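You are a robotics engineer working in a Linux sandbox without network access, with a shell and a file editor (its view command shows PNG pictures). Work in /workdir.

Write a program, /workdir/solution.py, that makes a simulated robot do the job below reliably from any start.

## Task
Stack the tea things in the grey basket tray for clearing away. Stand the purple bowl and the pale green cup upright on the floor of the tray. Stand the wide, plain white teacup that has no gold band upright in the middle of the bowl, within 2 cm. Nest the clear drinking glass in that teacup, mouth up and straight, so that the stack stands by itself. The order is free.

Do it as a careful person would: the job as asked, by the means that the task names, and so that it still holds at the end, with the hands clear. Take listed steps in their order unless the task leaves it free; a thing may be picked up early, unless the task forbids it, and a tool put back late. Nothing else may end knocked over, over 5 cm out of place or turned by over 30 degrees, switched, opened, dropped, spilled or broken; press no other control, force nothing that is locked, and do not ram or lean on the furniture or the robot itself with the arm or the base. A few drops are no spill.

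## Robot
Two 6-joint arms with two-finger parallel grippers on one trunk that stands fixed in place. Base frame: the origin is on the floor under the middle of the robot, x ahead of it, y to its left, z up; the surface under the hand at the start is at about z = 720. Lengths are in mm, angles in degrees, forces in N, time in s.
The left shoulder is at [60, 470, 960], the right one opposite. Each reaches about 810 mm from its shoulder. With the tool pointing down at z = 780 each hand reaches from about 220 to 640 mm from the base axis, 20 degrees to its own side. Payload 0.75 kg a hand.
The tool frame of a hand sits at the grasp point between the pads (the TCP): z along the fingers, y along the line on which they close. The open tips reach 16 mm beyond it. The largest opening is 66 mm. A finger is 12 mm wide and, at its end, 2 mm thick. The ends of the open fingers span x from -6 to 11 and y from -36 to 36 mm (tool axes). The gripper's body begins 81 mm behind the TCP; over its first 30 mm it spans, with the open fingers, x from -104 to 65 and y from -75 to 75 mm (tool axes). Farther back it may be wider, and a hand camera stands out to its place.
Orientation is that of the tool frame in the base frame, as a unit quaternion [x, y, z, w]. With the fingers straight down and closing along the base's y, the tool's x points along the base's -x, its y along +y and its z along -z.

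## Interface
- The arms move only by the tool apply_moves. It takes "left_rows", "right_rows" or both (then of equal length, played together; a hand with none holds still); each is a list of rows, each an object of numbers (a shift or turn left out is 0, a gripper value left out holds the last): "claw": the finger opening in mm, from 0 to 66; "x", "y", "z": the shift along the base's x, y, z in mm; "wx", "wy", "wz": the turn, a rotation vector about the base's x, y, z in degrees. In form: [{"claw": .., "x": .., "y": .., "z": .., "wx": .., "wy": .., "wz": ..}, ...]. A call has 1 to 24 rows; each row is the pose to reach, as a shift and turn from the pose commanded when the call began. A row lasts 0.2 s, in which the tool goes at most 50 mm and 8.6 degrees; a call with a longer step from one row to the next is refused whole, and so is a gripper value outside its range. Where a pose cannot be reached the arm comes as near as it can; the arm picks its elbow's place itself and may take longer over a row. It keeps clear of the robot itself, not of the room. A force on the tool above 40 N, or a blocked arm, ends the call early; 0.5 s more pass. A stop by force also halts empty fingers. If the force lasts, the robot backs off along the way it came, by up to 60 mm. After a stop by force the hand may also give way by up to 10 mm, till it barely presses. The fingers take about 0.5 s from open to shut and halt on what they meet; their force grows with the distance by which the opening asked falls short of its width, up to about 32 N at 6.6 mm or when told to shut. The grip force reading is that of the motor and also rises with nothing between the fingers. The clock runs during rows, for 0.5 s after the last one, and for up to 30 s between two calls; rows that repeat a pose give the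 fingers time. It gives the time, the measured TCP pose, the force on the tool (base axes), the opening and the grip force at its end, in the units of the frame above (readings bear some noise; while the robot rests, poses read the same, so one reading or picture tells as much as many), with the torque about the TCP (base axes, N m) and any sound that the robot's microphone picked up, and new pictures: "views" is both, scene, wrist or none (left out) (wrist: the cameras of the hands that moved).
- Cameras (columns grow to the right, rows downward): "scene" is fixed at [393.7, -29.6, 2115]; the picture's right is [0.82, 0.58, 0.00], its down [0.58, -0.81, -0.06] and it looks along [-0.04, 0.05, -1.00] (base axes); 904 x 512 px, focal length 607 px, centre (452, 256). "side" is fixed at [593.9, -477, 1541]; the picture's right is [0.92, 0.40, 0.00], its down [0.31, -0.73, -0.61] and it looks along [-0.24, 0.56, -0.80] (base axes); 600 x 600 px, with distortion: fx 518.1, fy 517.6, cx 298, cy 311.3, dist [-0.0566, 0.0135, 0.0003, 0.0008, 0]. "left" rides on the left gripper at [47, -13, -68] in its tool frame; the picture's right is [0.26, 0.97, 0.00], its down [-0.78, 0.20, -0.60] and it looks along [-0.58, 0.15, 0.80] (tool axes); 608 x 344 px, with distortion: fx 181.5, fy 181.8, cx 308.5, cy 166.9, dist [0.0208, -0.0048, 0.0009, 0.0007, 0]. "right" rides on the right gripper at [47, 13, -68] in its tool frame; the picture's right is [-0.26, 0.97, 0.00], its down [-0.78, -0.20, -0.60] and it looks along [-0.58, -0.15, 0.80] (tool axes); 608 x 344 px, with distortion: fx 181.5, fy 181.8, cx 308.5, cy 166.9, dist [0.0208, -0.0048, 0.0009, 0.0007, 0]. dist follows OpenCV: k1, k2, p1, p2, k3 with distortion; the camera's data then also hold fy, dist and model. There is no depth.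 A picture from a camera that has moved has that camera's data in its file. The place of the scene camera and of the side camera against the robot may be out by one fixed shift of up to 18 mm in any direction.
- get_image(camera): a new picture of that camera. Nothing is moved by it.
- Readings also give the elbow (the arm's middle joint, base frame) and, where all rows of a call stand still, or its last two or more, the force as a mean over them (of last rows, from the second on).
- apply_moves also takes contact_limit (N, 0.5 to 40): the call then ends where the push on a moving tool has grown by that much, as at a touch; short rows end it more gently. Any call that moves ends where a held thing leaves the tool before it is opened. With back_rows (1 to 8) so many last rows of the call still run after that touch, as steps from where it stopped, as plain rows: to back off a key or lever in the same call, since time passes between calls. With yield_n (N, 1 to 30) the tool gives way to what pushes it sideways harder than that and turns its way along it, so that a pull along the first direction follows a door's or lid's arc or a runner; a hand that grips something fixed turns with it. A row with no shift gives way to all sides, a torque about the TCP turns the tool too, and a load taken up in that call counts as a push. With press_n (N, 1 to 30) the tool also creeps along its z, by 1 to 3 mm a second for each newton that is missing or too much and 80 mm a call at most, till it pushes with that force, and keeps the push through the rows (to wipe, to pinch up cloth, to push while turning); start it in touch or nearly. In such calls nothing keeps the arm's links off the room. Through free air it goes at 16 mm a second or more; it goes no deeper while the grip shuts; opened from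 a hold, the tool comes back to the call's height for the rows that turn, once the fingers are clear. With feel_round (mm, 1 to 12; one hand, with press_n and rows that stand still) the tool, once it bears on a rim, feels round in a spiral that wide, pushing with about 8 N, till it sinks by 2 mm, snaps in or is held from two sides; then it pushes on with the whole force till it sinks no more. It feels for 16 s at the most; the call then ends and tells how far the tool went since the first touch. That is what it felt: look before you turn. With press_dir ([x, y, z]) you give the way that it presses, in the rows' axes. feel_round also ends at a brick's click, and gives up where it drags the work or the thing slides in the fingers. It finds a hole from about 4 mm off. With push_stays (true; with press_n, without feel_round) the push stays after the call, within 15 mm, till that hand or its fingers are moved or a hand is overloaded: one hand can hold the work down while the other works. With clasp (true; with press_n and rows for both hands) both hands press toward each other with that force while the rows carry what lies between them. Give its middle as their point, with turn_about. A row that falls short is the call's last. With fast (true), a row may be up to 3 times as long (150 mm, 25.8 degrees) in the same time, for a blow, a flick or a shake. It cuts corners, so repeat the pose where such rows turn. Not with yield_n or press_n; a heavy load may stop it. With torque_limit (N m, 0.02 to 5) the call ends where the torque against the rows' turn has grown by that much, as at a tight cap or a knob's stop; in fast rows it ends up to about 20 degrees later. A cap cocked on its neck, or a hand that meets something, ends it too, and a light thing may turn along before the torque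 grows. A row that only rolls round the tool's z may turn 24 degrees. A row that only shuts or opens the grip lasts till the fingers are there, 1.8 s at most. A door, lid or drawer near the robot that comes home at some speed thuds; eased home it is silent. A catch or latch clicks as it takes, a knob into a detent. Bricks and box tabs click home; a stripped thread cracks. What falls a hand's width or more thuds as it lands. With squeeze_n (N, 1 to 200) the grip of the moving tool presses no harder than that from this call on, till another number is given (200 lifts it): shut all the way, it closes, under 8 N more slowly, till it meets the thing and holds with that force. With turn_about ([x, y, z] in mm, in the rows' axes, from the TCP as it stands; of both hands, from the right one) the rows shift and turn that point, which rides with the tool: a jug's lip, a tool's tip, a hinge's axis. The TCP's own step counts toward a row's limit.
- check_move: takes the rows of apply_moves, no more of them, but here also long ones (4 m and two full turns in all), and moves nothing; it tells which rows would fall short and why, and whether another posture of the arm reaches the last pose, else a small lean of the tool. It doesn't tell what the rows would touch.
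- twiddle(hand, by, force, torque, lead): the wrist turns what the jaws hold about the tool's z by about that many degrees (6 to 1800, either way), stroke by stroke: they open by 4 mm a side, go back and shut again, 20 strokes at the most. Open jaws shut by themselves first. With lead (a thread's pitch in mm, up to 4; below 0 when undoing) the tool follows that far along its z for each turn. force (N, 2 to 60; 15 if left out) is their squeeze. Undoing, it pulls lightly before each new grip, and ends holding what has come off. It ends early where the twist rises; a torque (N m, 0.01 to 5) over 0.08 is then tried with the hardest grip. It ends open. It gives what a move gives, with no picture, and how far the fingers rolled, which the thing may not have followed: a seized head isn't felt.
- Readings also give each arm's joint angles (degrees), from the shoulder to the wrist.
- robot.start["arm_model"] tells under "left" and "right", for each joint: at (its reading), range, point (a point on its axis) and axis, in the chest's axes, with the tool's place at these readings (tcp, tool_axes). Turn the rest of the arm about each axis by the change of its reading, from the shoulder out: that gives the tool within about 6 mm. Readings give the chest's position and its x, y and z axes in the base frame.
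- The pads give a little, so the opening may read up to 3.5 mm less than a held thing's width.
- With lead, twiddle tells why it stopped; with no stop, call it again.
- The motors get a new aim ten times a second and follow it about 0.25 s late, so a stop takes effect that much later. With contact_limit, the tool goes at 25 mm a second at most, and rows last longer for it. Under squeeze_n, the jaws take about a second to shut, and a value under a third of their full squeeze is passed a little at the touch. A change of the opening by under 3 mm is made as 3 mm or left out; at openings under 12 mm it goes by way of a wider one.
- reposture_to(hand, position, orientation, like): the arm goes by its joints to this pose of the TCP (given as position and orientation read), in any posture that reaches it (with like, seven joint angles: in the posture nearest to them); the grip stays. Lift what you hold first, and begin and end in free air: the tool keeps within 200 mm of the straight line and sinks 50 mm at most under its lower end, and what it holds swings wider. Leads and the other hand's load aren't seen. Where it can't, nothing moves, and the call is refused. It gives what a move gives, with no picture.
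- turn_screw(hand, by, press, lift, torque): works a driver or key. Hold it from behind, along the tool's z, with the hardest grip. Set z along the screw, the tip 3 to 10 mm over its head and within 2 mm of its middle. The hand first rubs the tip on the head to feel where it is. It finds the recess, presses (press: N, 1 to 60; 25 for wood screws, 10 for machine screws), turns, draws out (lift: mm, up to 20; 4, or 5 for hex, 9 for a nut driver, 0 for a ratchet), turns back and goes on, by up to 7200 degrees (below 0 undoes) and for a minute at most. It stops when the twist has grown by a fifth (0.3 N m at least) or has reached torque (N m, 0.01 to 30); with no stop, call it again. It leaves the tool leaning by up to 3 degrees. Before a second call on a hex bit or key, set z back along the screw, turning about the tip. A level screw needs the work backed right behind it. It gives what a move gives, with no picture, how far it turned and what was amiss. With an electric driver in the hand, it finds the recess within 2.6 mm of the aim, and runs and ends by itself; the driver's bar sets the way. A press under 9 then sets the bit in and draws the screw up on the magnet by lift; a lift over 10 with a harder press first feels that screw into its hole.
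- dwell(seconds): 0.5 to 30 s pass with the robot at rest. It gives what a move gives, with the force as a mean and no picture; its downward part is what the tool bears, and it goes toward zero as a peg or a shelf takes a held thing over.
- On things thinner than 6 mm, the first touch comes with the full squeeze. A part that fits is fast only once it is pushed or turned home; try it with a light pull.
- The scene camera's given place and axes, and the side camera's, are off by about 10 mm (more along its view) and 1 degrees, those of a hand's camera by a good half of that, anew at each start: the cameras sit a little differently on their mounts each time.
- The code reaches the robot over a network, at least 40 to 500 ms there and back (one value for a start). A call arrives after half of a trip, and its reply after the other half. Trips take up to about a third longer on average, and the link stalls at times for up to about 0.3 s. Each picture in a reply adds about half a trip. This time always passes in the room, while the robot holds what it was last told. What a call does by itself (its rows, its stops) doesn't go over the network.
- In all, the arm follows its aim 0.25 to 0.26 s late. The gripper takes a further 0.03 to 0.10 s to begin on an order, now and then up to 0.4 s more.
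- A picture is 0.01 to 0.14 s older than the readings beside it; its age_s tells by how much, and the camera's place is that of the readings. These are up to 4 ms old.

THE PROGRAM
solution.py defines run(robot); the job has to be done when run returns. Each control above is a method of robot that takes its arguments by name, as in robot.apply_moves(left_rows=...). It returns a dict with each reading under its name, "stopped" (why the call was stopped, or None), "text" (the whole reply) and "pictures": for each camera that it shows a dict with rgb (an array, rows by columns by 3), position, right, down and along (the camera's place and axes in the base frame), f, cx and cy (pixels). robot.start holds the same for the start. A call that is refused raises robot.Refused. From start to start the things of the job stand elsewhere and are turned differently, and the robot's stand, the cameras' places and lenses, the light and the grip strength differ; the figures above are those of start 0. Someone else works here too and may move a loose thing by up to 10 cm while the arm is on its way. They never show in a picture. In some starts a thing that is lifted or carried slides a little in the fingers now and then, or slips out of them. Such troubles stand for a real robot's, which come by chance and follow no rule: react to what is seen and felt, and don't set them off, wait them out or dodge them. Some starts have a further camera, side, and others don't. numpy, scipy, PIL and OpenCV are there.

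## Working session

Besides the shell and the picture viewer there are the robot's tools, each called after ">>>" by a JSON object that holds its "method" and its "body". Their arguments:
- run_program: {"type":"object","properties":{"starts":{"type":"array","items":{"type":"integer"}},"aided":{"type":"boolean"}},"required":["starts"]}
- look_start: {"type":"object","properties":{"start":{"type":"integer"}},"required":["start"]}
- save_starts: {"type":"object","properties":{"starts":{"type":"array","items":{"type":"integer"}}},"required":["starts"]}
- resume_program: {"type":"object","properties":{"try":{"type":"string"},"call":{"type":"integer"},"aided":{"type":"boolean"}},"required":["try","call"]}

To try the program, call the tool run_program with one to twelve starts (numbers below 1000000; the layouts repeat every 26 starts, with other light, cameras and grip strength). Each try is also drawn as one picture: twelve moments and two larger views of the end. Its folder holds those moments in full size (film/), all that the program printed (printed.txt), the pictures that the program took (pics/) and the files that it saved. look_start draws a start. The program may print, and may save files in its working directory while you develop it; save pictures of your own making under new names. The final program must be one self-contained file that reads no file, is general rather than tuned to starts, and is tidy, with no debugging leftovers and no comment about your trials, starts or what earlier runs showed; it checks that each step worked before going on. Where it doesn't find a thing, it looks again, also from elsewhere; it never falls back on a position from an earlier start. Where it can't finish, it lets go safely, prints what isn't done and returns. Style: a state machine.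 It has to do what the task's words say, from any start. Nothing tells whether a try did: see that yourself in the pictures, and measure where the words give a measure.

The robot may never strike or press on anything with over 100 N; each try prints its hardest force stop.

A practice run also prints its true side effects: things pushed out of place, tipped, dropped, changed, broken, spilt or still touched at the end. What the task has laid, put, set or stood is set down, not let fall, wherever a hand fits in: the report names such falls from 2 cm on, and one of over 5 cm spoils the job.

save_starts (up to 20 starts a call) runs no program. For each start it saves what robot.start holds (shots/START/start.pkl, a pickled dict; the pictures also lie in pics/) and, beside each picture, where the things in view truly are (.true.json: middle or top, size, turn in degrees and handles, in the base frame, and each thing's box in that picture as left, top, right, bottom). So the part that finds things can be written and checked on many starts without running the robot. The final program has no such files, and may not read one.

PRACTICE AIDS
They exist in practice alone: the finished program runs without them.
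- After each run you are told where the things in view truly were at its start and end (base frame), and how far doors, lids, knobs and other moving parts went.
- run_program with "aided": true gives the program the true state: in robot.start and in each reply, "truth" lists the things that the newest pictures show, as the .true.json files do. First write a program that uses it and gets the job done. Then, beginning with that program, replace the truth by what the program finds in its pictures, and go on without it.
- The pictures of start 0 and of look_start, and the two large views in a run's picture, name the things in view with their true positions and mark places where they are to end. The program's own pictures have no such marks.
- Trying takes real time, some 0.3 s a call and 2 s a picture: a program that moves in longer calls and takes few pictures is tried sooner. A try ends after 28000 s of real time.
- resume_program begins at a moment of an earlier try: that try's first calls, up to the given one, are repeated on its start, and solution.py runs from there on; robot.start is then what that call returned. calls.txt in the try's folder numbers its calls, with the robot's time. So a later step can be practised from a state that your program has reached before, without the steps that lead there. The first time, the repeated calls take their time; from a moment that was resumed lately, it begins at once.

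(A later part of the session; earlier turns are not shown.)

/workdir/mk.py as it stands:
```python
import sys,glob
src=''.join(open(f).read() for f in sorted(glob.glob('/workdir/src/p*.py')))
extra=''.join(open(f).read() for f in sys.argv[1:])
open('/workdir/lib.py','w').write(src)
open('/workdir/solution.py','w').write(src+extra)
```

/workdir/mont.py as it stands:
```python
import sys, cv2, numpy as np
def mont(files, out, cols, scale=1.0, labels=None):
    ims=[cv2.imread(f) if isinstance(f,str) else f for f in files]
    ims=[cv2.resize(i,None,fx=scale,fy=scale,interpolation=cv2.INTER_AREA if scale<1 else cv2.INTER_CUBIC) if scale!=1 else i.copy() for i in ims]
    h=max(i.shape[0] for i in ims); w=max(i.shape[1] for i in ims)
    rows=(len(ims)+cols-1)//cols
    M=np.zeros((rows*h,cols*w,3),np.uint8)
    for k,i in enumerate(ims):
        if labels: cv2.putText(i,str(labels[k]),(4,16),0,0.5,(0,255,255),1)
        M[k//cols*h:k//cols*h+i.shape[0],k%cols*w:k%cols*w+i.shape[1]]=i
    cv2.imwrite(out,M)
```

```bash
cd /workdir && cat devtools.py
```

```text
# ---- dev
import pickle, time
np.set_printoptions(precision=1, suppress=True, linewidth=200)
TRACE=[]; OVER=[]; REC=[None]
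def tr(*a): TRACE.append('%3d '%(len(REC[0].log)-1)+' '.join(str(x) for x in a))
class Rec:
    def __init__(s, robot):
        s.r=robot; s.start=robot.start; s.Refused=robot.Refused; s.log=[('start',{},robot.start)]; s.truth={}; s.note(robot.start); REC[0]=s
    def note(s,r):
        for o in r.get('truth') or []:
            k={'purple plastic bowl':'bowl','teacup':'teacup','gold-banded cup':'cup','drinking glass':'glass','grey basket tray':'tray'}.get(o['name'])
            if k and 'centre' in o and not (k=='cup' and o['centre'][0]>680): s.truth[k]=o
    def __getattr__(s,name):
        f=getattr(s.r,name)
        def call(**kw):
            try: r=f(**kw)
            except s.Refused as e: s.log.append((name,kw,str(e))); raise
            s.log.append((name,kw,{k:v for k,v in r.items() if k!='arm_model'})); s.note(r); return r
        return call
    def t(s,k):
        o=s.truth.get(k)
        if not o: return ''
        p=np.r_[o['centre'][:2],o['foot_top_z'][0]]-{'teacup':12.5,'cup':14.5}.get(k,0)*heading(o['yaw'])
        return 'TRUE %s tilt %s yaw %s'%(p,o['tilt'],o['yaw'])
def hook(cls,name,after):
    f=getattr(cls,name)
    def g(s,*a,**k):
        r=f(s,*a,**k); after(s,r,*a,**k); return r
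    g.__name__=name; setattr(cls,name,g)
def on_move(s,r,pose,speed=32,*a,**k):
    tr('  move',s.name,pose.p,'v',speed,'err',pose.error_to(s.pose()),'F',np.array(s.world.reply[s.name+'_wrist_force']),'w',s.opening(),'elb %.0f j6 %.0f'%(s.joints()[2],s.joints()[5]),('STOP '+r) if r else '')
hook(Arm,'move',on_move)
_fit=fit
def fit(belief,models,**k):
    r=_fit(belief,models,**k); m=models()
    if m:
        v=next(iter(m.values()))[0].view; pts=[]
        for n,(e,_) in m.items():
            if e.view is not v: continue
            o,st=e.find(3); pts.append(np.c_[e.pixels,(np.abs(o)<1.3)&(st>3)])
        OVER.append((v.index,v.name,np.vstack(pts).astype(np.float32)))
        tr('  fit#%d'%(len(OVER)-1),v.name,' '.join('%s %d/%.2f'%(n[1] if isinstance(n,tuple) else n,x.count,x.support) for n,x in r.items()))
    return r
SNAPS=[]; JOB=[None]; STATE=['']
def on_view(s,r,camera):
    r.index=len(REC[0].log)-1; j=JOB[0]
    SNAPS.append(dict(i=r.index,camera=camera,state=STATE[0],name=j.name,mean=s.belief.mean.copy(),cov=s.belief.cov.copy(),slot=dict(s.belief.slot),known=set(s.known),
        grey=dict(s.grey),homes=dict(s.homes),last_held=dict(s.last_held),held=None if j.held is None else (j.held.p,j.held.R),grip=None if j.grip is None else (j.grip.p,j.grip.R),truth=dict(REC[0].truth)))
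hook(World,'view',on_view)
hook(World,'locate',lambda s,r,name,views: tr(' locate',name,len(views),r,s.belief[name],REC[0].t(name)))
hook(World,'try_guess',lambda s,r,name,guess,views: tr('  guess',name,guess.numbers(),'-> %.2f'%r[0],r[1].numbers()))
hook(World,'fit_held',lambda s,r,view,name,held: tr(' held',name,(held.inverse()@r[0]).numbers(),s.belief[name],REC[0].t(name)))
hook(Job,'look_at',lambda s,r,name: tr(' at',name,s.world.belief[name],REC[0].t(name)))
def state(name):
    f=getattr(Job,name)
    def g(s):
        STATE[0]=name; tr('==',name,s.name,'cpu %.0f'%time.process_time())
        try: r=f(s)
        except Exception as e: tr('!! TROUBLE',name,e); raise
        if name=='plan': tr(' grip',s.arm.name,s.grip.p,'laid' if s.laid else '','pitch %.0f'%(np.arcsin(s.grip.R[2,0])/RAD))
        if name=='calibrate': tr([(s.world.belief[h+' joints'],s.world.belief[h+' mount']) for h in HANDS])
        if name in('release','take','set_down'): tr(' w',s.arm.opening(),REC[0].t(s.name))
        return r
    g.__name__=name; setattr(Job,name,g)
for n in 'survey calibrate choose plan turn_round approach take lift carry lower set_down release check recover retrace seek regroup let_down give_up'.split():
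    if hasattr(Job,n): state(n)
def run(robot):
    robot=Rec(robot)
    JOB[0]=Job(robot)
    try: JOB[0].run()
    finally:
        open('trace.txt','w').write('\n'.join(TRACE)+'\n'); pickle.dump(SNAPS,open('snaps.pkl','wb')); pickle.dump(OVER,open('over.pkl','wb')); pickle.dump(robot.log,open('log.pkl','wb'))
```

```bash
cd /workdir && python3 mk.py && cat ov.py; grep -E "fit#" runs/044_start176/trace.txt | awk '$1>=123' | grep -v -E "scene|side" | grep cup | cut -c1-150 | head -80; sed -n 1,316p src/p3_vision.py
```

```text
import sys,pickle,glob,numpy as np,cv2
from mont import mont
d=sorted(glob.glob('/workdir/runs/%s*'%sys.argv[1]))[-1]; L=pickle.load(open(d+'/log.pkl','rb')); O=pickle.load(open(d+'/over.pkl','rb'))
cols=int(sys.argv[2]); sc=float(sys.argv[3]); ims=[]
for a in sys.argv[4:]:
    ks=[int(k) for k in a.split('+')]; i,c,_=O[ks[0]]
    im=((L[i][2]['pictures'][c]['rgb'][...,::-1]/255.)**.7*255).astype(np.uint8); im=cv2.resize(im,None,fx=sc,fy=sc,interpolation=cv2.INTER_CUBIC)
    for k in ks:
        for u,v,h in O[k][2]: cv2.circle(im,(int((u+.5)*sc),int((v+.5)*sc)),1,(0,255,0) if h else (0,0,255),-1)
    ims.append(im)
mont(ims,'/workdir/v/a.png',cols,1,sys.argv[4:])
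123   fit#73 right cup 82/0.39 cup 32/0.41 cup 35/0.37
123   fit#74 right cup 92/0.92 cup 33/1.00 cup 34/0.97
126   fit#75 right tray 114/0.68 cup 29/1.00 glass 137/0.83
128   fit#76 right cup 59/0.31 glass 157/0.71
133   fit#78 right tray 65/0.88 bowl 0/0.00 teacup 0/0.00 glass 0/0.00
136   fit#79 right tray 101/0.84 bowl 6/0.83 teacup 3/0.67 glass 106/0.68
139   fit#82 right cup 43/0.42 cup 44/0.30 cup 31/0.58 cup 38/0.34
139   fit#83 right cup 43/0.95 cup 46/0.93 cup 33/1.00 cup 34/0.97
141   fit#84 left tray 105/0.82 bowl 19/0.37 teacup 62/1.00
141   fit#85 left tray 105/0.82 teacup 62/1.00
143   fit#86 left tray 103/0.90 bowl 2/0.50 teacup 68/1.00
145   fit#87 left tray 95/0.84 bowl 6/0.00 teacup 77/1.00
145   fit#88 left tray 95/0.83 teacup 77/1.00
147   fit#89 left tray 58/0.60 bowl 0/0.00 teacup 103/0.97
151   fit#92 left teacup 82/1.00
153   fit#94 left teacup 80/0.93
156   fit#95 left tray 71/1.00 bowl 55/1.00 cup 0/0.00 glass 0/0.00
156   fit#96 left teacup 81/0.98
158   fit#97 left tray 79/1.00 bowl 57/1.00 cup 0/0.00 glass 5/1.00
158   fit#98 left teacup 81/0.99
160   fit#99 left tray 79/0.97 bowl 74/1.00 cup 0/0.00 glass 17/0.47
160   fit#100 left teacup 80/0.99
162   fit#101 left tray 86/0.94 bowl 85/1.00 cup 0/0.00 glass 9/0.44
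162   fit#102 left teacup 81/1.00
166   fit#103 left tray 78/1.00 bowl 99/1.00 teacup 70/1.00 cup 0/0.00 glass 54/0.76
173   fit#106 right tray 81/0.85 bowl 29/1.00 teacup 36/0.89 cup 18/1.00 glass 158/0.61
175   fit#107 right tray 86/0.80 bowl 29/0.97 teacup 29/0.93 cup 17/1.00 glass 175/0.55
177   fit#108 right tray 86/0.63 bowl 34/1.00 teacup 9/0.89 cup 17/0.94 glass 207/0.63
179   fit#109 right tray 77/0.55 bowl 34/0.97 teacup 0/0.00 cup 12/1.00 glass 227/0.72
182   fit#110 right tray 74/0.64 bowl 49/0.80 teacup 12/1.00 cup 0/0.00
184   fit#115 right tray 102/0.91 bowl 60/1.00 teacup 74/0.96 cup 0/0.00
187   fit#119 right tray 85/1.00 bowl 67/1.00 teacup 40/0.97 cup 0/0.00
189   fit#123 right tray 82/1.00 bowl 70/1.00 teacup 45/0.96 cup 0/0.00
191   fit#128 right tray 78/1.00 bowl 75/1.00 teacup 48/0.94 cup 0/0.00
193   fit#133 right tray 90/1.00 bowl 82/1.00 teacup 50/0.94 cup 0/0.00
197   fit#138 right tray 107/0.94 bowl 83/1.00 teacup 47/0.91 cup 0/0.00 glass 192/0.71
205   fit#141 right tray 89/0.71 teacup 3/1.00 cup 55/0.96 glass 0/0.00
207   fit#142 right cup 62/0.60
209   fit#143 right cup 67/0.54
211   fit#144 right tray 30/0.20 teacup 0/0.00 cup 73/0.04
211   fit#145 right tray 30/0.23 teacup 0/0.00
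211   fit#146 right teacup 0/0.00
216   fit#147 right tray 75/0.89 bowl 0/0.00 teacup 0/0.00 glass 0/0.00
219   fit#148 right tray 101/0.84 bowl 6/0.83 teacup 0/0.00 glass 0/0.00
222   fit#151 right cup 43/0.44 cup 44/0.20 cup 32/0.62 cup 38/0.37
222   fit#152 right cup 43/0.95 cup 46/0.76 cup 33/0.97 cup 34/0.97
222   fit#153 right cup 42/0.95 cup 47/0.77 cup 35/0.97 cup 35/1.00
222   fit#154 right cup 44/0.55 cup 48/0.75 cup 34/0.79 cup 35/0.66
222   fit#155 right cup 44/0.50 cup 48/0.67 cup 35/0.77 cup 36/0.61
222   fit#156 right cup 40/0.97 cup 46/1.00 cup 33/1.00 cup 33/1.00
224   fit#157 right tray 47/0.83 bowl 0/0.00 teacup 0/0.00 cup 51/0.98 glass 0/0.00
226   fit#158 right tray 0/0.00 bowl 0/0.00 teacup 0/0.00 cup 88/0.95 glass 0/0.00
228   fit#159 right tray 0/0.00 bowl 0/0.00 teacup 0/0.00 cup 104/0.93 glass 0/0.00
230   fit#160 right tray 0/0.00 bowl 0/0.00 teacup 0/0.00 cup 93/0.56 glass 0/0.00
241   fit#161 right tray 0/0.00 bowl 0/0.00 teacup 0/0.00 cup 102/0.94 glass 0/0.00
245   fit#164 right cup 82/0.51 cup 30/0.40 cup 36/0.28
245   fit#165 right cup 104/0.97 cup 33/0.97 cup 35/1.00
245   fit#166 right cup 105/0.94 cup 35/0.94 cup 35/1.00
245   fit#167 right cup 99/0.46 cup 31/0.71 cup 35/0.74
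245   fit#168 right cup 105/0.55 cup 35/0.86 cup 34/0.71
245   fit#169 right cup 106/0.94 cup 34/0.97 cup 33/1.00
247   fit#170 right tray 36/0.89 bowl 0/0.00 teacup 0/0.00 cup 53/0.98 glass 0/0.00
249   fit#171 right tray 0/0.00 bowl 0/0.00 teacup 0/0.00 cup 89/0.96 glass 0/0.00
251   fit#172 right tray 0/0.00 bowl 0/0.00 teacup 0/0.00 cup 107/0.94 glass 0/0.00
253   fit#173 right tray 0/0.00 bowl 0/0.00 teacup 0/0.00 cup 87/0.78 glass 0/0.00
264   fit#174 right tray 0/0.00 bowl 0/0.00 teacup 0/0.00 cup 103/0.96 glass 0/0.00
268   fit#177 right cup 90/0.43 cup 30/0.40 cup 37/0.35
268   fit#178 right cup 105/0.95 cup 33/1.00 cup 37/0.97
268   fit#179 right cup 103/0.96 cup 35/0.97 cup 36/0.97
268   fit#180 right cup 102/0.46 cup 34/0.47 cup 36/0.72
268   fit#181 right cup 105/0.96 cup 34/1.00 cup 34/0.97
268   fit#182 right cup 103/0.69 cup 35/0.83 cup 37/0.76
270   fit#183 right tray 44/0.91 bowl 0/0.00 teacup 0/0.00 cup 53/0.98 glass 0/0.00
272   fit#184 right tray 0/0.00 bowl 0/0.00 teacup 0/0.00 cup 89/0.94 glass 0/0.00
274   fit#185 right tray 0/0.00 bowl 0/0.00 teacup 0/0.00 cup 108/0.95 glass 0/0.00
276   fit#186 right tray 0/0.00 bowl 0/0.00 teacup 0/0.00 cup 90/0.76 glass 0/0.00
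286   fit#187 right tray 0/0.00 bowl 0/0.00 teacup 0/0.00 cup 106/0.95 glass 0/0.00
290   fit#190 right cup 88/0.39 cup 30/0.33 cup 37/0.35
290   fit#191 right cup 107/0.95 cup 35/0.94 cup 37/1.00
290   fit#192 right cup 108/0.94 cup 35/0.94 cup 36/1.00


# ------------------------------------------------------------------ vision

class Belief:
    """One Gaussian over named blocks of unknowns: mounts, joint offsets and the things' poses."""

    def __init__(self):
        self.mean, self.cov, self.slot = np.zeros(0), np.zeros((0, 0)), {}

    def __getitem__(self, name):
        return self.mean[self.slot[name]]

    def set(self, name, mean, sigma):
        if name not in self.slot:
            self.slot[name] = slice(len(self.mean), len(self.mean) + len(sigma))
            self.mean = np.pad(self.mean, (0, len(sigma)))
            self.cov = np.pad(self.cov, (0, len(sigma)))
        slot = self.slot[name]
        self.mean[slot] = mean
        self.cov[slot, :] = self.cov[:, slot] = 0
        self.loosen(name, sigma)

    def loosen(self, name, sigma):
        """Add doubt: one sigma for each unknown, or a matrix whose columns are independent errors."""
        root = np.diag(sigma) if np.ndim(sigma) == 1 else sigma
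        self.cov[self.slot[name], self.slot[name]] += root @ root.T

    def save(self):
        return self.mean.copy(), self.cov.copy()

    def restore(self, saved):
        self.mean, self.cov = saved[0].copy(), saved[1].copy()


class View:
    """One picture and the camera that took it."""

    def __init__(self, name, picture):
        self.name = name
        rgb = picture["rgb"].astype(np.float32)
        self.size = np.array(rgb.shape[1::-1])
        self.focal = np.array([picture["f"], picture.get("fy", picture["f"])])
        self.centre = np.array([picture["cx"], picture["cy"]])
        self.dist = np.array(picture.get("dist", np.zeros(5)), float)
        axes = np.array([picture["right"], picture["down"], picture["along"]], float).T
        self.given = self.pose = Pose(picture["position"], squared(axes))
        self.hidden = np.zeros(rgb.shape[:2], np.uint8)
        self.rgb = cv2.GaussianBlur(rgb, (0, 0), 0.7)
        light, purple = self.rgb.mean(2), self.rgb[..., 2] - self.rgb[..., 1]
        self.channels = {"light": self.rgb[..., 1], "purple": purple + 0.15 * light, "dark": -light,
                         "clear": 100 * np.log(light + 20), "pale": 60 * np.log(light + 20)}

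    def place(self, belief):
        """Put the camera where the belief has it; gives its shift and turn for each unknown."""
        error = belief[self.name]
        self.pose = Pose(self.given.p + error[:3], turn(error[3:]) @ self.given.R)
        jacobian = np.zeros((6, len(belief.mean)))
        jacobian[:, belief.slot[self.name]] = np.eye(6)
        return jacobian

    def project(self, points):
        local = self.pose.into(points)
        depth = np.maximum(local[..., 2], np.hypot(local[..., 0], local[..., 1]) / 5 + 1e-3)
        x, y = local[..., 0] / depth, local[..., 1] / depth
        k1, k2, p1, p2, _ = self.dist
        r2 = np.minimum(x * x + y * y, 5.0)
        gain = 1 + k1 * r2 + k2 * r2 * r2
        bent = np.stack([x * gain + 2 * p1 * x * y + p2 * (r2 + 2 * x * x),
                         y * gain + 2 * p2 * x * y + p1 * (r2 + 2 * y * y)], -1)
        return bent * self.focal + self.centre

    def shows(self, pixels):
        inside = ((pixels > 3) & (pixels < self.size - 4)).all(-1)
        index = np.where(inside[..., None], pixels + 0.5, 0).astype(int)
        return inside & (self.hidden[index[..., 1], index[..., 0]] == 0)

    def sample(self, image, pixels):
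        return map_coordinates(image, [pixels[..., 1], pixels[..., 0]], order=1, mode="nearest")

    def scale(self, point):
        """Pixels for each mm at a point."""
        return self.focal[0] / np.linalg.norm(point - self.pose.p)

    def overlooks(self, points):
        """Which points the camera looks down on steeply enough to make out a rim."""
        rays = self.pose.p - points
        return np.linalg.norm(rays[..., :2], axis=-1) < 1.45 * rays[..., 2]

    def colours(self, points):
        """The logarithms of the colours at those of the points that are in view, darkest first."""
        pixels = self.project(points)
        columns, rows = (pixels[self.shows(pixels)] + 0.5).astype(int).T
        colours = np.log(self.rgb[rows, columns] + 5)
        return colours[np.argsort(colours.sum(1))]


class HandView(View):
    """A picture from a hand's camera, whose place follows from the arm's joints."""

    def __init__(self, arm, picture):
        super().__init__(arm.name, picture)
        self.arm, self.joints, self.opening = arm, arm.joints(), arm.opening()
        self.mount = arm.chain.forward(self.joints)[0].inverse() @ self.given

    def place(self, belief):
        self.tool, moves = self.arm.true_pose(self.joints)
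        error = belief[self.name + " mount"]
        self.pose = self.tool @ Pose(self.mount.p + error[:3], turn(error[3:]) @ self.mount.R)
        lever = lever_arm(self.pose.p - self.tool.p)
        jacobian = np.zeros((6, len(belief.mean)))
        jacobian[:, belief.slot[self.name + " joints"]] = lever @ moves
        jacobian[:, belief.slot[self.name + " play"]] = lever
        jacobian[:, belief.slot[self.name + " mount"]] = np.kron(np.eye(2), self.tool.R)
        return jacobian

    def finger_points(self, points, side):
        return self.tool.out(on_finger(points, self.opening, side))

    def hide_fingers(self, margin):
        self.hidden[:] = 0
        for side, part in product((-1, 1), FINGER):
            points = self.finger_points(hull_points(part), side)
            pixels = self.project(points[self.pose.into(points)[:, 2] > 0]).astype(np.int32)
            cv2.fillConvexPoly(self.hidden, cv2.convexHull(pixels), 1)
        self.hidden = cv2.dilate(self.hidden, np.ones((2 * margin + 1,) * 2, np.uint8))


def lever_arm(offset):
    """What a body's shift and turn at one point come to at a point that lies offset from it."""
    lever = np.eye(6)
    lever[:3, 3:] = np.cross(np.eye(3), offset).T * RAD
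    return lever


class Edges:
    """Points on a model's outline as one camera should see them, with their outward normals."""

    SPACING = 4.0

    def __init__(self, view, channel, starts, ends, keep=None, reach=np.inf):
        self.view, self.channel, self.reach = view, channel, reach
        counts = np.maximum(1, np.linalg.norm(ends - starts, axis=1).astype(int))
        segment = np.repeat(np.arange(len(counts)), counts)
        share = np.concatenate([(np.arange(n) + 0.5) / n for n in counts])
        along = (ends - starts)[segment]
        points = starts[segment] + along * share[:, None]
        pixels = view.project(points)
        strides = np.minimum(np.linalg.norm(np.diff(pixels, axis=0), axis=1), self.SPACING)
        chosen = np.r_[True, np.diff(np.r_[0, np.cumsum(strides)] // self.SPACING) > 0]
        chosen &= view.shows(pixels)
        if keep is not None and chosen.any():
            chosen[chosen] = keep(points[chosen])
        self.points, self.pixels = points[chosen], pixels[chosen]
        self.tangents = unit(view.project(self.points + 0.2 * unit(along[chosen])) - self.pixels)
        self.normals = np.c_[-self.tangents[:, 1], self.tangents[:, 0]]
        self.slopes = np.stack([view.project(self.points + 0.1 * step) - self.pixels
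                                for step in np.eye(3)], -1) * 10

    def flow(self, centre):
        """Each point's way in the picture for a shift of the model and a turn about a centre."""
        turning = np.cross((self.points - centre)[:, None], self.slopes) * RAD
        return np.concatenate([self.slopes, turning], -1)

    def find(self, reach):
        """For each point the best falling edge along its normal: offset in pixels and strength.

        In the clear channel an edge may fall or rise.
        """
        reach = min(reach, self.reach)
        steps = np.arange(-reach - 1.5, reach + 1.6, 0.5)
        pixels = self.pixels[:, None] + self.normals[:, None] * steps[:, None]
        image = self.view.channels[self.channel]
        values = sum(self.view.sample(image, pixels + self.tangents[:, None] * aside)
                     for aside in (-1.5, 0, 1.5)) / 3
        fall, steps = (values[:, :-4] - values[:, 4:]) / 2, steps[3:-3]
        if self.channel == "clear":
            fall = np.abs(fall)
        before, here, after = fall[:, :-2], fall[:, 1:-1], fall[:, 2:]
        peaks = np.where((here >= before) & (here > after), here, 0)
        best = np.argmax(np.sqrt(np.maximum(peaks, 0)) * np.exp(-0.6 * (steps / reach) ** 2), 1)
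        rows = np.arange(len(best))
        before, here, after = before[rows, best], here[rows, best], after[rows, best]
        finer = 0.25 * (after - before) / np.maximum(2 * here - before - after, 1e-3)
        return steps[best] + np.clip(finer, -0.5, 0.5), peaks[rows, best]


def blocked(eye, points, shape, pose, margin=2.5):
    """Which of the points the wall of another vessel hides from the eye."""
    eye, points = pose.into(eye), pose.into(points)
    low = np.clip(points[:, 2], 0, None)
    heights = between(np.full(len(points), shape.height + margin), low, 6)
    rays = eye + (points - eye) * ((heights - eye[2]) / (points[:, 2] - eye[2]))[..., None]
    gaps = shape.spread(rays) - shape.radius_at(heights)
    return (low < shape.height + margin) & (gaps.min(0) < margin) & (gaps.max(0) > -margin)


def outline(view, channel, shape, pose, others):
    """The silhouette of a vessel, without what other vessels hide and without its handle.

    Seen into its mouth, a clear vessel shows both edges of its rim all round as well.
    They are sought close by, to tell them apart.
    """
    rimmed = shape.clear and (not fallen(pose) or unit(pose.into(view.pose.p) - UP * shape.height)[2] > 0.5)
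    points = pose.out(shape.points)
    depth = np.maximum(view.pose.p[2] - points[:, 2:], 1.0)
    plan = 1000 * (points[:, :2] - view.pose.p[:2]) / depth
    first = cv2.convexHull(plan.astype(np.float32), returnPoints=False)[:, 0]
    second = np.roll(first, -1)
    wanted = np.ones(len(first), bool)
    if shape.flange:
        wanted = first // shape.STEPS == second // shape.STEPS
    rims = []
    if rimmed:
        wanted = np.maximum(first, second) >= shape.STEPS
        rims = [pose.out(shape.ring(shape.radius - wall, shape.height)) for wall in (0, 2.5)]
    starts = np.vstack([points[first[wanted]]] + rims)
    ends = np.vstack([points[second[wanted]]] + [np.roll(rim, -1, 0) for rim in rims])

    def keep(candidates):
        seen = np.ones(len(candidates), bool)
        for other in others:
            seen &= ~blocked(view.pose.p, candidates, *other)
        if shape.handle:
            gaps = cdist(view.project(candidates), view.project(pose.out(shape.handle_points))).min(1)
            seen &= gaps > 6 * view.scale(pose.p)
        return seen

    return Edges(view, channel, starts, ends, keep, 3 if rimmed else np.inf)


class Sighting:
    """What one fit made of one model: its points in view, and the share that lie on an edge."""

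    def __init__(self, edges):
        offsets, strengths = edges.find(3)
        self.count = len(offsets)
        self.support = np.mean((np.abs(offsets) < 1.3) & (strengths > 3)) if self.count else 0.0

    def good(self, support):
        return self.count >= 12 and self.support >= support


def fit(belief, models, noise=1.5, tries=1):
    """Move the belief till the models lie on the picture's edges; gives a Sighting for each.

    models() gives, for the belief as it stands, a dict of (edges, flow), flow being each point's way
    in the picture for each unknown. A wide search may land on wrong edges, so the best of the tries is kept.
    """
    (prior, cov), information = belief.save(), np.linalg.inv(belief.cov)
    random, most, best = np.random.default_rng(0), -1, None
    for _ in range(tries):
        search(belief, models, prior, information, random)
        settle(belief, models, prior, information, noise)
        supports = [Sighting(edges).support for edges, _ in models().values()]
        if sum(supports) > most:
            most, best = sum(supports), belief.save()
        if min(supports, default=1) > 0.92:
            break
        belief.restore((best[0] + np.linalg.cholesky(cov) @ random.standard_normal(len(prior)), cov))
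    belief.restore(best)
    return {name: Sighting(edges) for name, (edges, _) in models().items()}


def settle(belief, models, prior, information, noise):
    """Pull the models onto the edges near them, by least squares."""
    for reach in (7, 5, 3, 2, 2):
        normal, pull = information.copy(), information @ (prior - belief.mean)
        for edges, flow in models().values():
            offsets, strengths = edges.find(reach)
            rows = np.einsum("nk,nkj->nj", edges.normals, flow)
            weights = np.clip(strengths / 6 - 0.3, 0, 1) / (1 + (offsets / (0.3 * reach)) ** 2) / noise ** 2
            normal += rows.T @ (rows * weights[:, None])
            pull += rows.T @ (weights * offsets)
        belief.mean += np.linalg.solve(normal, pull)
    cov = np.linalg.inv(normal)
    belief.cov = (cov + cov.T) / 2


def search(belief, models, prior, information, random):
    """Draw guesses from the belief, ever closer round the best one, to land near the right edges."""
    root = np.linalg.cholesky(belief.cov)
    scale = 1.2
    while True:
        parts = [(edges, flow[::3] @ root) for edges, flow in models().values() if len(flow)]
        if not parts:
            return
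        doubt = scale * max(np.median(np.linalg.norm(flow, axis=(1, 2))) for _, flow in parts)
        if doubt < 1.8:
            return
        flows = np.vstack([flow.reshape(-1, len(prior)) for _, flow in parts])
        _, sizes, ways = np.linalg.svd(flows, full_matrices=False)
        ways = ways[sizes > 1e-2 * sizes[0]]
        draws = scale * random.standard_normal((1500, len(ways))) @ ways
        draws[0] = 0
        off = belief.mean - prior + draws @ root.T
        score = -0.5 * np.einsum("ki,ki->k", off @ information, off)
        blur = float(np.clip(doubt / 5, 1.2, 5))
        for edges, flow in parts:
            pixels = edges.pixels[::3] + np.einsum("nij,kj->kni", flow, draws, optimize=True)
            score += edge_evidence(edges.view, edges.channel, pixels, edges.normals[::3], blur).sum(1)
        belief.mean += root @ draws[np.argmax(score)]
        scale *= 0.55


def edge_evidence(view, channel, pixels, normals, blur):
    """From -1 to 1, how much the picture has an edge across each normal within about blur pixels."""
    image = view.channels[channel]
    if channel != "clear":
        smooth, step = cv2.GaussianBlur(image, (0, 0), blur), normals * blur
        return np.clip((view.sample(smooth, pixels - step) - view.sample(smooth, pixels + step)) / 25, -0.3, 1)
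    down, right = np.gradient(image)
    doubled = (right + 1j * down) ** 2 / (right ** 2 + down ** 2 + 16)
    wanted = (normals[:, 0] + 1j * normals[:, 1]) ** 2
    return 1.5 * sum(view.sample(cv2.GaussianBlur(part(doubled), (0, 0), 0.7 * blur), pixels) * part(wanted)
                     for part in (np.real, np.imag))
```

```bash
cd /workdir && python3 ov.py 044_start176 2 1.4 76 142 143 144 160 173; awk '$1>=222' runs/044_start176/trace.txt | grep -v -E "guess|fit#" | cut -c1-170 | head -64
```

```text
222  locate cup 4 True [ 539.7 -236.4  748.6   82.6   21.7  -22.1] TRUE [ 536.8 -274.   690. ] tilt 87 yaw 12.0
222 == plan cup cpu 45
222  grip right [ 0.6 -0.8 15.2] laid pitch -65
222 == approach cup cpu 46
223   move right [ 543.6 -251.1  895. ] v 30 err [-1.3 -0.8  1.  -0.   0.3  0.1] F [-23.5  -7.5  -2. ] w 66.0 elb 66 j6 84 
224  at cup [ 540.8 -235.5  752.5   84.6   21.9  -22.3] TRUE [ 536.8 -274.   690. ] tilt 87 yaw 12.0
225   move right [ 550.7 -273.8  812.4] v 20 err [-0.4  1.2 -1.1 -0.1 -0.5 -0.1] F [5.2 1.7 5.6] w 66.0 elb 72 j6 76 
226  at cup [ 540.9 -236.   751.9   84.9   21.8  -22.5] TRUE [ 536.8 -274.   690. ] tilt 87 yaw 12.0
227   move right [ 548.3 -264.7  786.7] v 20 err [-2.9  0.  -2.7  0.   0.8 -0.1] F [-9.1 -2.8  4.6] w 66.0 elb 72 j6 76 
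228  at cup [ 541.2 -236.4  751.4   84.9   21.4  -22.7] TRUE [ 536.8 -274.   690. ] tilt 87 yaw 12.0
228 == take cup cpu 46
229   move right [ 544.9 -251.1  751.1] v 8 err [ 4.6  0.   3.1  0.1 -0.8 -0. ] F [-14.4  -5.3   6.3] w 66.0 elb 71 j6 75 
230  at cup [ 542.8 -235.6  751.1   85.    20.9  -23. ] TRUE [ 539.7 -273.5  690. ] tilt 87 yaw 10.0
231   move right [ 546.5 -250.4  750.8] v 8 err [-0.6  0.3 -0.5  0.   0.   0.1] F [4.4 1.3 4.8] w 66.0 elb 71 j6 76 
232  w 59.2 TRUE [ 538.8 -273.8  690. ] tilt 87 yaw 11.0
232 == lift cup cpu 47
233   move right [ 545.8 -250.3  775.1] v 7 err [-3.3 -0.2 -4.1 -0.   0.9  0.1] F [ 20.5   5.8 -10.4] w 59.2 elb 71 j6 77 
233 == turn_round cup cpu 47
234   move right [ 542.5 -250.5  854.6] v 14 err [ 1.1  0.5  0.5 -0.1 -0.3  0.1] F [ -3.   -0.9 -10.5] w 59.2 elb 69 j6 82 
235   move right [ 541.1 -249.   855.2] v 14 err [ 2.  -1.8  1.1  0.2 -0.2 -0.2] F [23.8  6.7 -5.1] w 59.2 elb 69 j6 81 
236   move right [ 541.1 -249.   762.9] v 10 err [-1.9  1.5  1.  -0.1 -0.4  0.1] F [ 0.2 -1.1  3.3] w 59.2 elb 72 j6 77 
237   move right [ 541.1 -249.   762.9] v 10 err [ 1.1 -0.5  0.3 -0.   0.3  0.2] F [-22.   -5.2   2.7] w 59.2 elb 71 j6 77 
237 == set_down cup cpu 47
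238   move right [ 541.1 -249.   745.9] v 4 err [ 0.5 -0.9  4.2  0.5  0.1 -0.4] F [ 8.6  0.3 11.7] w 59.2 elb 72 j6 76 
238  w 59.2 TRUE [ 535.8 -273.   690. ] tilt 85 yaw 12.0
238 == release cup cpu 47
240   move right [ 546.2 -265.7  789.8] v 8 err [ 1.3  2.4  0.4 -0.2 -0.3  0.6] F [10.7  3.6 -7.9] w 66.0 elb 72 j6 76 
240  w 66.0 TRUE [ 536.9 -274.3  690. ] tilt 87 yaw 13.0
240 == check cup cpu 47
241  at cup [ 539.9 -236.7  750.4   84.    22.7  -21.7] TRUE [ 536.9 -274.3  690. ] tilt 87 yaw 13.0
241 == choose cup cpu 47
242   move right [ 547.6 -263.2  885. ] v 20 err [-2.3 -1.8 -1.2  0.1  0.4  0. ] F [-3.4  0.3 -8.8] w 66.0 elb 68 j6 81 
243   move right [ 270. -450. 1040.] v 30 err [-0.8  1.6  0.9  0.2 -0.2 -0.3] F [12.1  3.1  4.1] w 66.0 elb 121 j6 4 
245  locate cup 3 True [ 539.2 -236.7  750.    84.1   22.9  -18.6] TRUE [ 536.9 -274.3  690. ] tilt 87 yaw 13.0
245 == plan cup cpu 50
245  grip right [ 0.5 -0.8 15.2] laid pitch -67
245 == approach cup cpu 51
246   move right [ 543.2 -251.4  895. ] v 30 err [ 0.3  0.9  0.5 -0.1  0.   0.4] F [-23.1  -7.4  -1.7] w 66.0 elb 65 j6 84 
247  at cup [ 539.8 -236.   752.7   84.3   23.3  -18.5] TRUE [ 536.9 -274.3  690. ] tilt 87 yaw 13.0
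248   move right [ 549.9 -272.5  813.4] v 20 err [ 0.9 -3.  -0.   0.   0.1 -0.1] F [3.9 1.7 6.3] w 66.0 elb 70 j6 77 
249  at cup [ 540.1 -236.6  752.2   84.6   23.2  -18.5] TRUE [ 536.9 -274.3  690. ] tilt 87 yaw 13.0
250   move right [ 547.6 -264.1  787.4] v 20 err [-1.   1.8 -1.3 -0.2 -0.1 -0.1] F [ 3.9 -0.4  5.9] w 66.0 elb 71 j6 77 
251  at cup [ 539.9 -236.9  751.4   84.2   22.9  -18.6] TRUE [ 536.9 -274.3  690. ] tilt 87 yaw 13.0
251 == take cup cpu 52
252   move right [ 543.9 -251.6  751.2] v 8 err [ 0.4  0.7  0.7  0.4  0.1 -0.2] F [-14.8  -4.7   5.2] w 66.0 elb 71 j6 76 
253  at cup [ 539.9 -239.   750.6   84.    22.8  -18.7] TRUE [ 536.9 -274.3  690. ] tilt 87 yaw 13.0
254   move right [ 543.9 -253.7  750.4] v 8 err [-1.6  0.6 -1.7  0.1 -0.1  0.4] F [7.4 2.2 3.4] w 66.0 elb 72 j6 76 
255  w 58.6 TRUE [ 535.9 -275.3  690. ] tilt 87 yaw 13.0
255 == lift cup cpu 52
256   move right [ 542.4 -253.1  773.4] v 7 err [-2.1 -0.8 -3.2 -0.3  0.8  0. ] F [  9.3   3.2 -10.5] w 58.6 elb 72 j6 77 
256 == turn_round cup cpu 52
257   move right [ 540.3 -253.9  854.9] v 14 err [ 2.5  1.   2.3  0.2 -0.5 -0.5] F [ -2.6  -0.6 -10.6] w 58.6 elb 69 j6 82 
258   move right [ 541.1 -249.   854.8] v 14 err [ 1.1 -2.3  0.5 -0.2 -0.2 -0.1] F [5.8 0.6 2.9] w 58.6 elb 69 j6 81 
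259   move right [ 541.1 -249.   762.9] v 10 err [ 1.   2.2  1.9  0.3 -0.4  0.2] F [2.3 0.4 3.4] w 58.6 elb 72 j6 76 
260   move right [ 541.1 -249.   762.9] v 10 err [ 1.2 -0.8  1.   0.2 -0.1 -0.1] F [3.9 2.4 3.1] w 58.6 elb 72 j6 76 
260 == set_down cup cpu 52
261   move right [ 541.1 -249.   745.9] v 4 err [-0.5 -1.3  3.4  0.1  0.2 -0. ] F [-13.9  -5.4   9.2] w 58.6 elb 72 j6 76 
261  w 58.6 TRUE [ 534.9 -272.5  690. ] tilt 87 yaw 14.0
261 == release cup cpu 52
263   move right [ 545.4 -263.5  789.6] v 8 err [-2.  -1.9 -2.6 -0.4  1.  -0. ] F [-3.7 -0.2 -9.1] w 66.0 elb 71 j6 76 
263  w 66.0 TRUE [ 533.9 -273.3  690. ] tilt 87 yaw 13.0
263 == check cup cpu 52
264  at cup [ 537.1 -235.5  750.3   83.8   23.6  -18.1] TRUE [ 533.9 -273.3  690. ] tilt 87 yaw 13.0
264 == choose cup cpu 52
```

View /workdir/v/a.png

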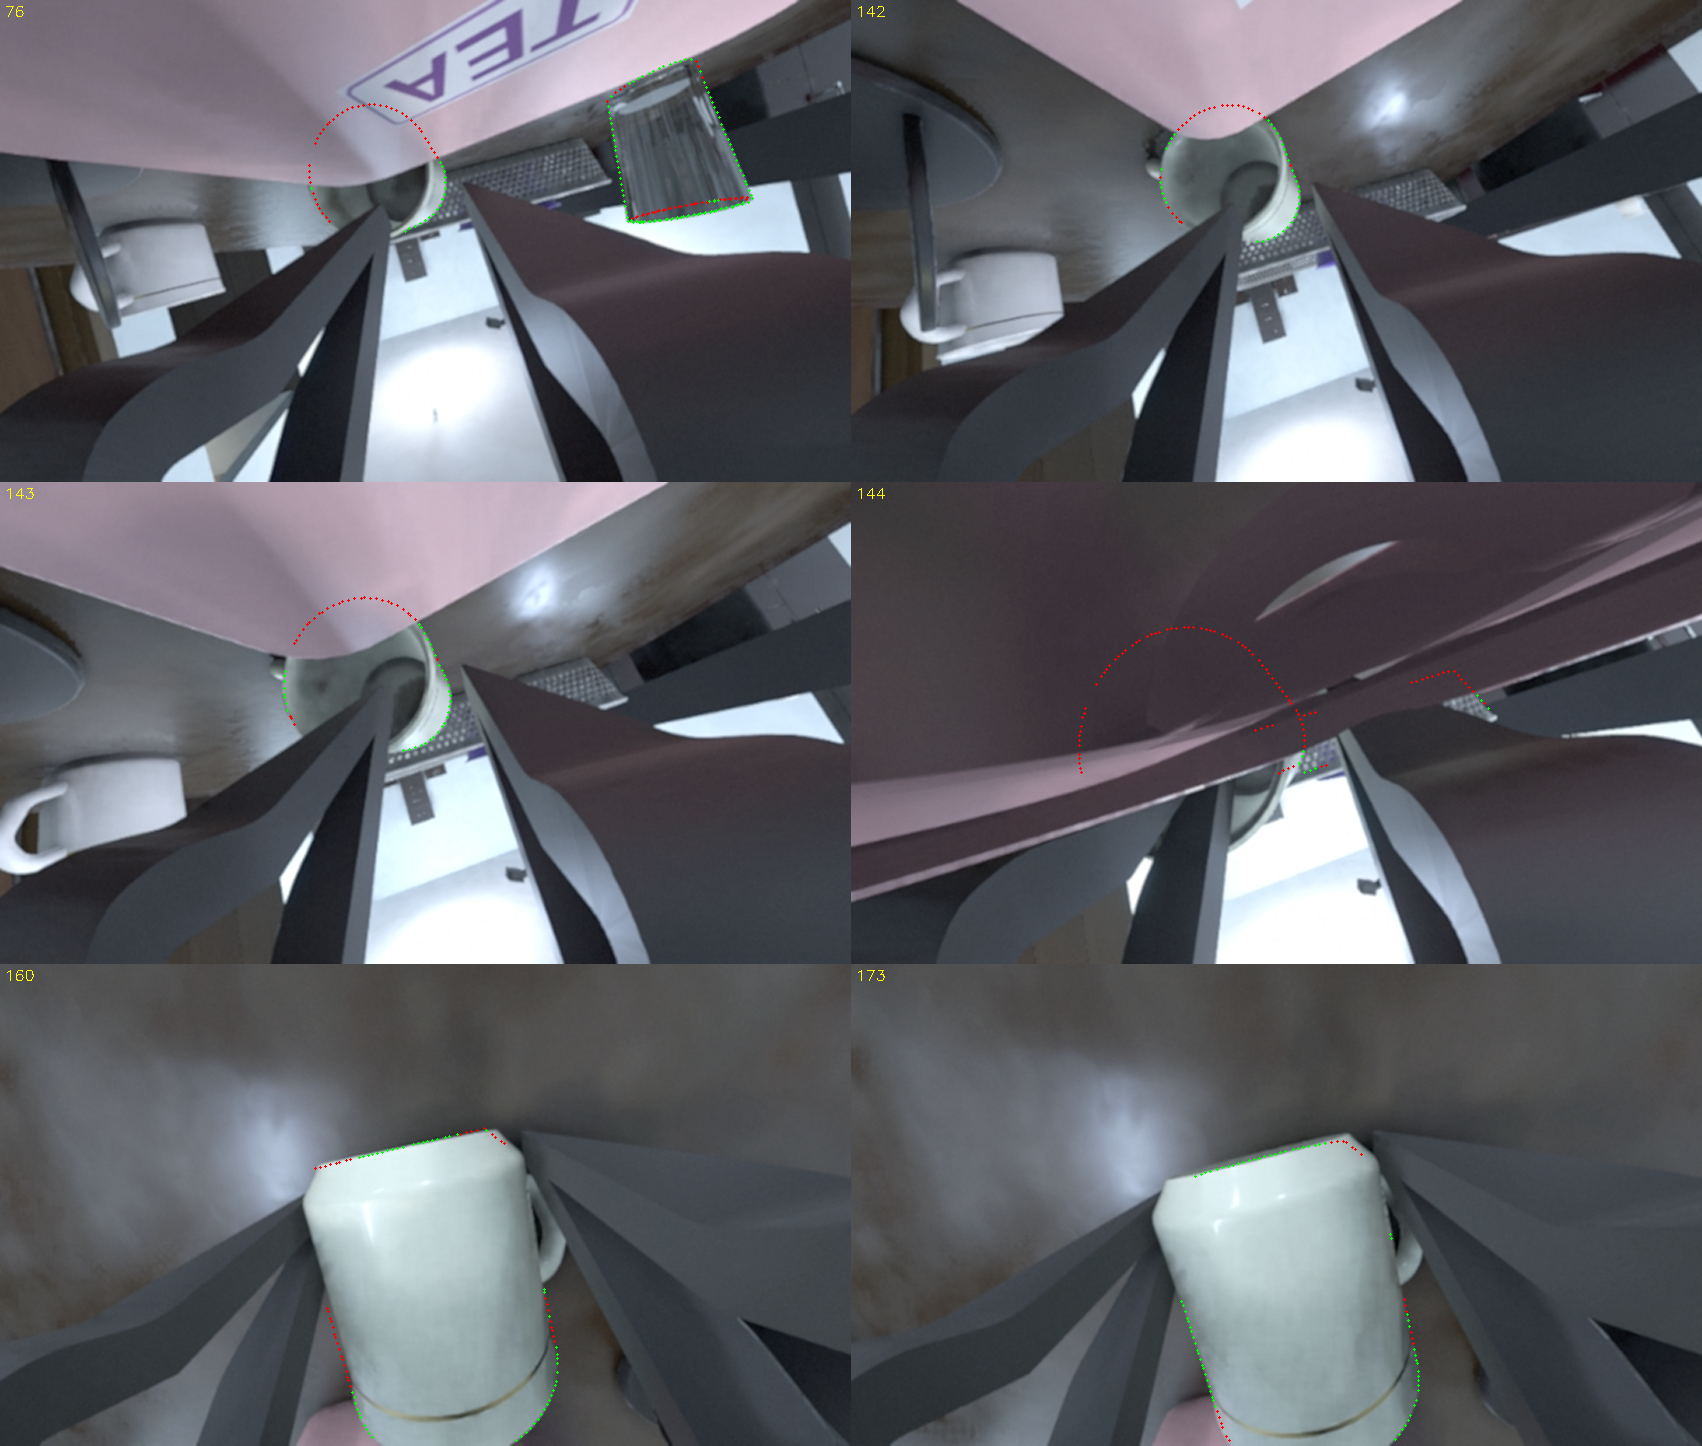

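```bash
cd /workdir && for s in 179 178; do awk '/STAGED/{f=1} f' runs/044_start$s/trace.txt | grep -v -E "guess|fit#" | grep -E "TROUBLE|STAGED|== (plan|take|set_down|release|turn_round|regroup)| grip|locate| w [0-9.]+ TRUE|STOP|held cup" | grep -v -E "teacup|glass" | cut -c1-200 | head -48; echo; done
```

```text
 90 STAGED way 324 [ 438.6 -240.8  721.2] {'name': 'gold-banded cup', 'centre': [490.0, -278.0, 745.0], 'size': [95.0, 66.0, 70.0], 'yaw': -118.0, 'tilt': 87, 'foot_top_z': [690.0, 800.0], 'handles': 
 99  locate cup 4 True [ 466.  -251.9  751.8   44.4   75.2  -90.8] TRUE [ 496.8 -265.2  690. ] tilt 87 yaw -118.0
 99 == plan cup cpu 15
 99  grip right [ 0.5  0.8 15.2] laid pitch -67
105 == take cup cpu 17
108  w 59.0 TRUE [ 496.8 -265.2  690. ] tilt 87 yaw -118.0
109 == turn_round cup cpu 17
112 == set_down cup cpu 17
113  w 58.7 TRUE [ 453.3 -268.3  690. ] tilt 86 yaw -157.0
113 == release cup cpu 17
115  w 65.9 TRUE [ 453.3 -268.3  690. ] tilt 87 yaw -157.0
120  locate cup 3 True [ 438.4 -239.4  750.5   81.6   30.7 -133.5] TRUE [ 453.3 -268.3  690. ] tilt 87 yaw -157.0
120 == plan cup cpu 19
120  grip right [-30.1   9.8  64.9]  pitch -45
126 == take cup cpu 22
131   move right [ 490.7 -290.   756.6] v 8 err [ 9.8  0.1 17.8  0.2 -1.8 -0.8] F [-5.6  0.1  2.7] w 28.1 elb 91 j6 34 STOP stopped in row 6 (right hand): the force on the tool passed its limit at 40 
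131 !! TROUBLE take the right arm was stopped: stopped in row 6 (right hand): the force on the tool passed its limit at 40 N (the readings are from after the stop); the commanded pose is now the measu
136  locate cup 3 True [ 437.7 -238.4  748.2   71.2   38.    71.8] TRUE [ 459.  -264.9  690. ] tilt 87 yaw -146.0
136 == plan cup cpu 26
136  grip right [-20.9  23.8  61.9]  pitch 32
143 == take cup cpu 28
147   move right [ 443.7 -309.4  756.8] v 8 err [ 9.4 -3.3 15.  -0.3 -1.5 -1.3] F [-4.9  0.2  3.3] w 28.1 elb 86 j6 -142 STOP stopped in row 6 (right hand): the force on the tool passed its limit at 4
147 !! TROUBLE take the right arm was stopped: stopped in row 6 (right hand): the force on the tool passed its limit at 40 N (the readings are from after the stop); the commanded pose is now the measu
153  grip left [ 22.  -33.2  45. ]  pitch 0
162  w 2.9 TRUE [518.8 240.5 719. ] tilt 1 yaw -89.0
176  w 2.9 TRUE [407.2 -15.6 727. ] tilt 1 yaw -131.0
178  w 15.8 TRUE [407.2 -15.6 727. ] tilt 0 yaw -131.0
184  grip right [-6.  31.8 85.7]  pitch -0
193  w 2.9 TRUE [ 320. -239.  720.] tilt 1 yaw -89.0
207  w 2.9 TRUE [407. -16. 738.] tilt 0 yaw 1.0
209  w 29.5 TRUE [407. -16. 738.] tilt 1 yaw 1.0
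215 == plan cup cpu 41
215  grip right [-20.9  23.8  61.9]  pitch 32
222 !! TROUBLE approach the pale green cup is not where it was
233  locate cup 4 True [ 436.2 -238.9  750.3   73.8   45.4 -118.5] TRUE [ 459.  -264.9  690. ] tilt 87 yaw -146.0
233 == plan cup cpu 47
233  grip right [-30.1   9.8  64.9]  pitch -45
239 == take cup cpu 49
244  w 6.5 TRUE [ 460.4 -259.5  691. ] tilt 87 yaw -149.0
246  held cup [-3.7  6.  -3.6  2.3  2.7 -1.2] [ 433.5 -231.2  762.    77.9   42.3 -123.9] TRUE [ 455.3 -261.3  703. ] tilt 86 yaw -148.0
249  held cup [-0.  0.  0. -0.  0. -0.] [ 432.8 -229.8  814.1    0.3    0.1 -124. ] TRUE [ 449.7 -242.7  795. ] tilt 35 yaw -122.0
254  held cup [-0. -0. -0. -0.  0. -0.] [ 437.5 -240.4  796.7    0.2    0.1   30. ] TRUE [ 434.6 -218.5  778. ] tilt 37 yaw 31.0
256  held cup [-0. -0.  0. -0.  0. -0.] [ 435.  -241.6  755.9    0.2   -0.1   30.5] TRUE [ 433.6 -220.5  737. ] tilt 37 yaw 31.0
258  held cup [-0. -0.  0. -0.  0. -0.] [ 438.7 -242.6  732.8    0.    -0.2   29.9] TRUE [ 437.6 -220.5  714. ] tilt 37 yaw 31.0
258 == set_down cup cpu 51
259 !! TROUBLE set_down the pale green cup rests on something
259 == regroup cup cpu 51
260  held cup [-0. -0.  0. -0.  0. -0.] [ 442.7 -238.7  728.4    1.2   -1.3   30. ] TRUE [ 440.6 -217.5  709. ] tilt 38 yaw 31.0

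 76 STAGED way 337 [ 434.1 -240.1  719.3] {'name': 'gold-banded cup', 'centre': [492.0, -287.0, 745.0], 'size': [95.0, 66.0, 70.0], 'yaw': -117.0, 'tilt': 87, 'foot_top_z': [690.0, 800.0], 'handles': 
 87  locate cup 4 True [ 464.4 -257.8  750.8   41.5   75.8  -88.4] TRUE [ 498.6 -274.1  690. ] tilt 87 yaw -117.0
 87 == plan cup cpu 15
 87  grip right [ 0.5  0.8 15.2] laid pitch -66
 93 == take cup cpu 16
 96  w 59.1 TRUE [ 498.6 -274.1  690. ] tilt 86 yaw -117.0
 97 == turn_round cup cpu 17
101 == set_down cup cpu 17
102 !! TROUBLE set_down the pale green cup rests on something
102 == turn_round cup cpu 17
105 == set_down cup cpu 17
106 !! TROUBLE set_down the pale green cup rests on something
118  locate cup 4 True [ 434.9 -241.2  750.9   79.8   29.7 -129.7] TRUE [ 452.3 -274.3  690. ] tilt 87 yaw -157.0
118 == plan cup cpu 21
118  grip right [-28.4  14.   61.9]  pitch 32
121 !! TROUBLE approach the pale green cup is not where it was
131  locate cup 4 True [ 435.1 -241.3  751.1   79.7   29.8 -129.7] TRUE [ 452.3 -274.3  690. ] tilt 87 yaw -157.0
131 == plan cup cpu 26
131  grip right [  6.5 -30.9  61.5]  pitch 45
138 == take cup cpu 29
142  w 7.4 TRUE [ 451.3 -270.3  688. ] tilt 81 yaw -148.0
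144  held cup [ 2.9 -0.3 -2.4  0.4 -1.6 -0.2] [ 431.9 -237.8  770.2   78.8   32.3 -128.7] TRUE [ 448.3 -272.3  707. ] tilt 80 yaw -148.0
147  held cup [ 5.9  0.4  0.1  2.4 -6.4 -0.4] [ 427.6 -240.7  861.1   -6.1    2.2 -128.9] TRUE [ 433.9 -239.8  856. ] tilt 6 yaw -123.0
151  held cup [ 0.3 -0.6 -1.7 -0.6 -1.2  0.9] [ 433.3 -236.5  794.7    1.4    0.2  121. ] TRUE [ 436.3 -240.9  793. ] tilt 2 yaw 125.0
153  held cup [ 0.  0. -0.  0. -0. -0.] [ 432.8 -236.9  755.9    0.1   -0.3  120.1] TRUE [ 436.1 -240.   755. ] tilt 1 yaw 124.0
155  held cup [-0. -0. -0.  0. -0. -0.] [ 435.3 -237.5  733.    -0.1    0.1  119.8] TRUE [ 438.1 -241.   731. ] tilt 1 yaw 124.0
155 == set_down cup cpu 30
156  w 6.8 TRUE [ 436.9 -242.2  720. ] tilt 1 yaw 123.0
156 == release cup cpu 30
158  w 23.8 TRUE [ 435.9 -242.2  720. ] tilt 0 yaw 123.0
163  locate cup 3 True [ 433.4 -239.4  720.7   -1.4   -0.2  124. ] TRUE [ 435.9 -242.2  720. ] tilt 0 yaw 123.0
163  grip left [ 22.  -33.2  45. ]  pitch 0
176  grip left [ 22.  -33.2  45. ]  pitch 0
185  w 3.0 TRUE [470.9 303.5 719. ] tilt 2 yaw -94.0
199  w 2.9 TRUE [388.7 -20.  727. ] tilt 1 yaw -134.0
201  w 15.9 TRUE [388.7 -21.  727. ] tilt 0 yaw -134.0
207  grip right [-6.  31.8 85.7]  pitch -0
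216  w 3.5 TRUE [ 338. -247.  720.] tilt 0 yaw -83.0
229  w 3.5 TRUE [388. -22. 738.] tilt 0 yaw -22.0
231  w 30.6 TRUE [388. -22. 738.] tilt 0 yaw -22.0
237 == plan cup cpu 47
237  grip right [-30.9   5.8  51.5]  pitch -0
243 == take cup cpu 49
246  w 2.9 TRUE [ 437.7 -243.3  720. ] tilt 0 yaw 122.0
248  held cup [-2.2  0.4  0.2  0.5  0.3  0.4] [ 433.8 -241.9  744.2   -1.1    0.2  124.7] TRUE [ 436.7 -244.3  743. ] tilt 0 yaw 122.0
250  held cup [ 0.  0. -0. -0. -0.  0.] [ 434.7 -241.6  831.1   -0.    -0.1  124.8] TRUE [ 438.5 -245.4  830. ] tilt 0 yaw 121.0
252  held cup [ 0.1 -1.2  0.1 -0.1 -0.2 -0.8] [513.1 -88.  828.8  -0.2  -0.4  74.1] TRUE [515.3 -90.7 828. ] tilt 0 yaw 71.0
254  held cup [ 0.2  0.9 -1.1  1.7 -0.6 -0.3] [509.5 -85.3 798.5   0.9   1.7  74.5] TRUE [512.5 -88.8 798. ] tilt 0 yaw 72.0
```

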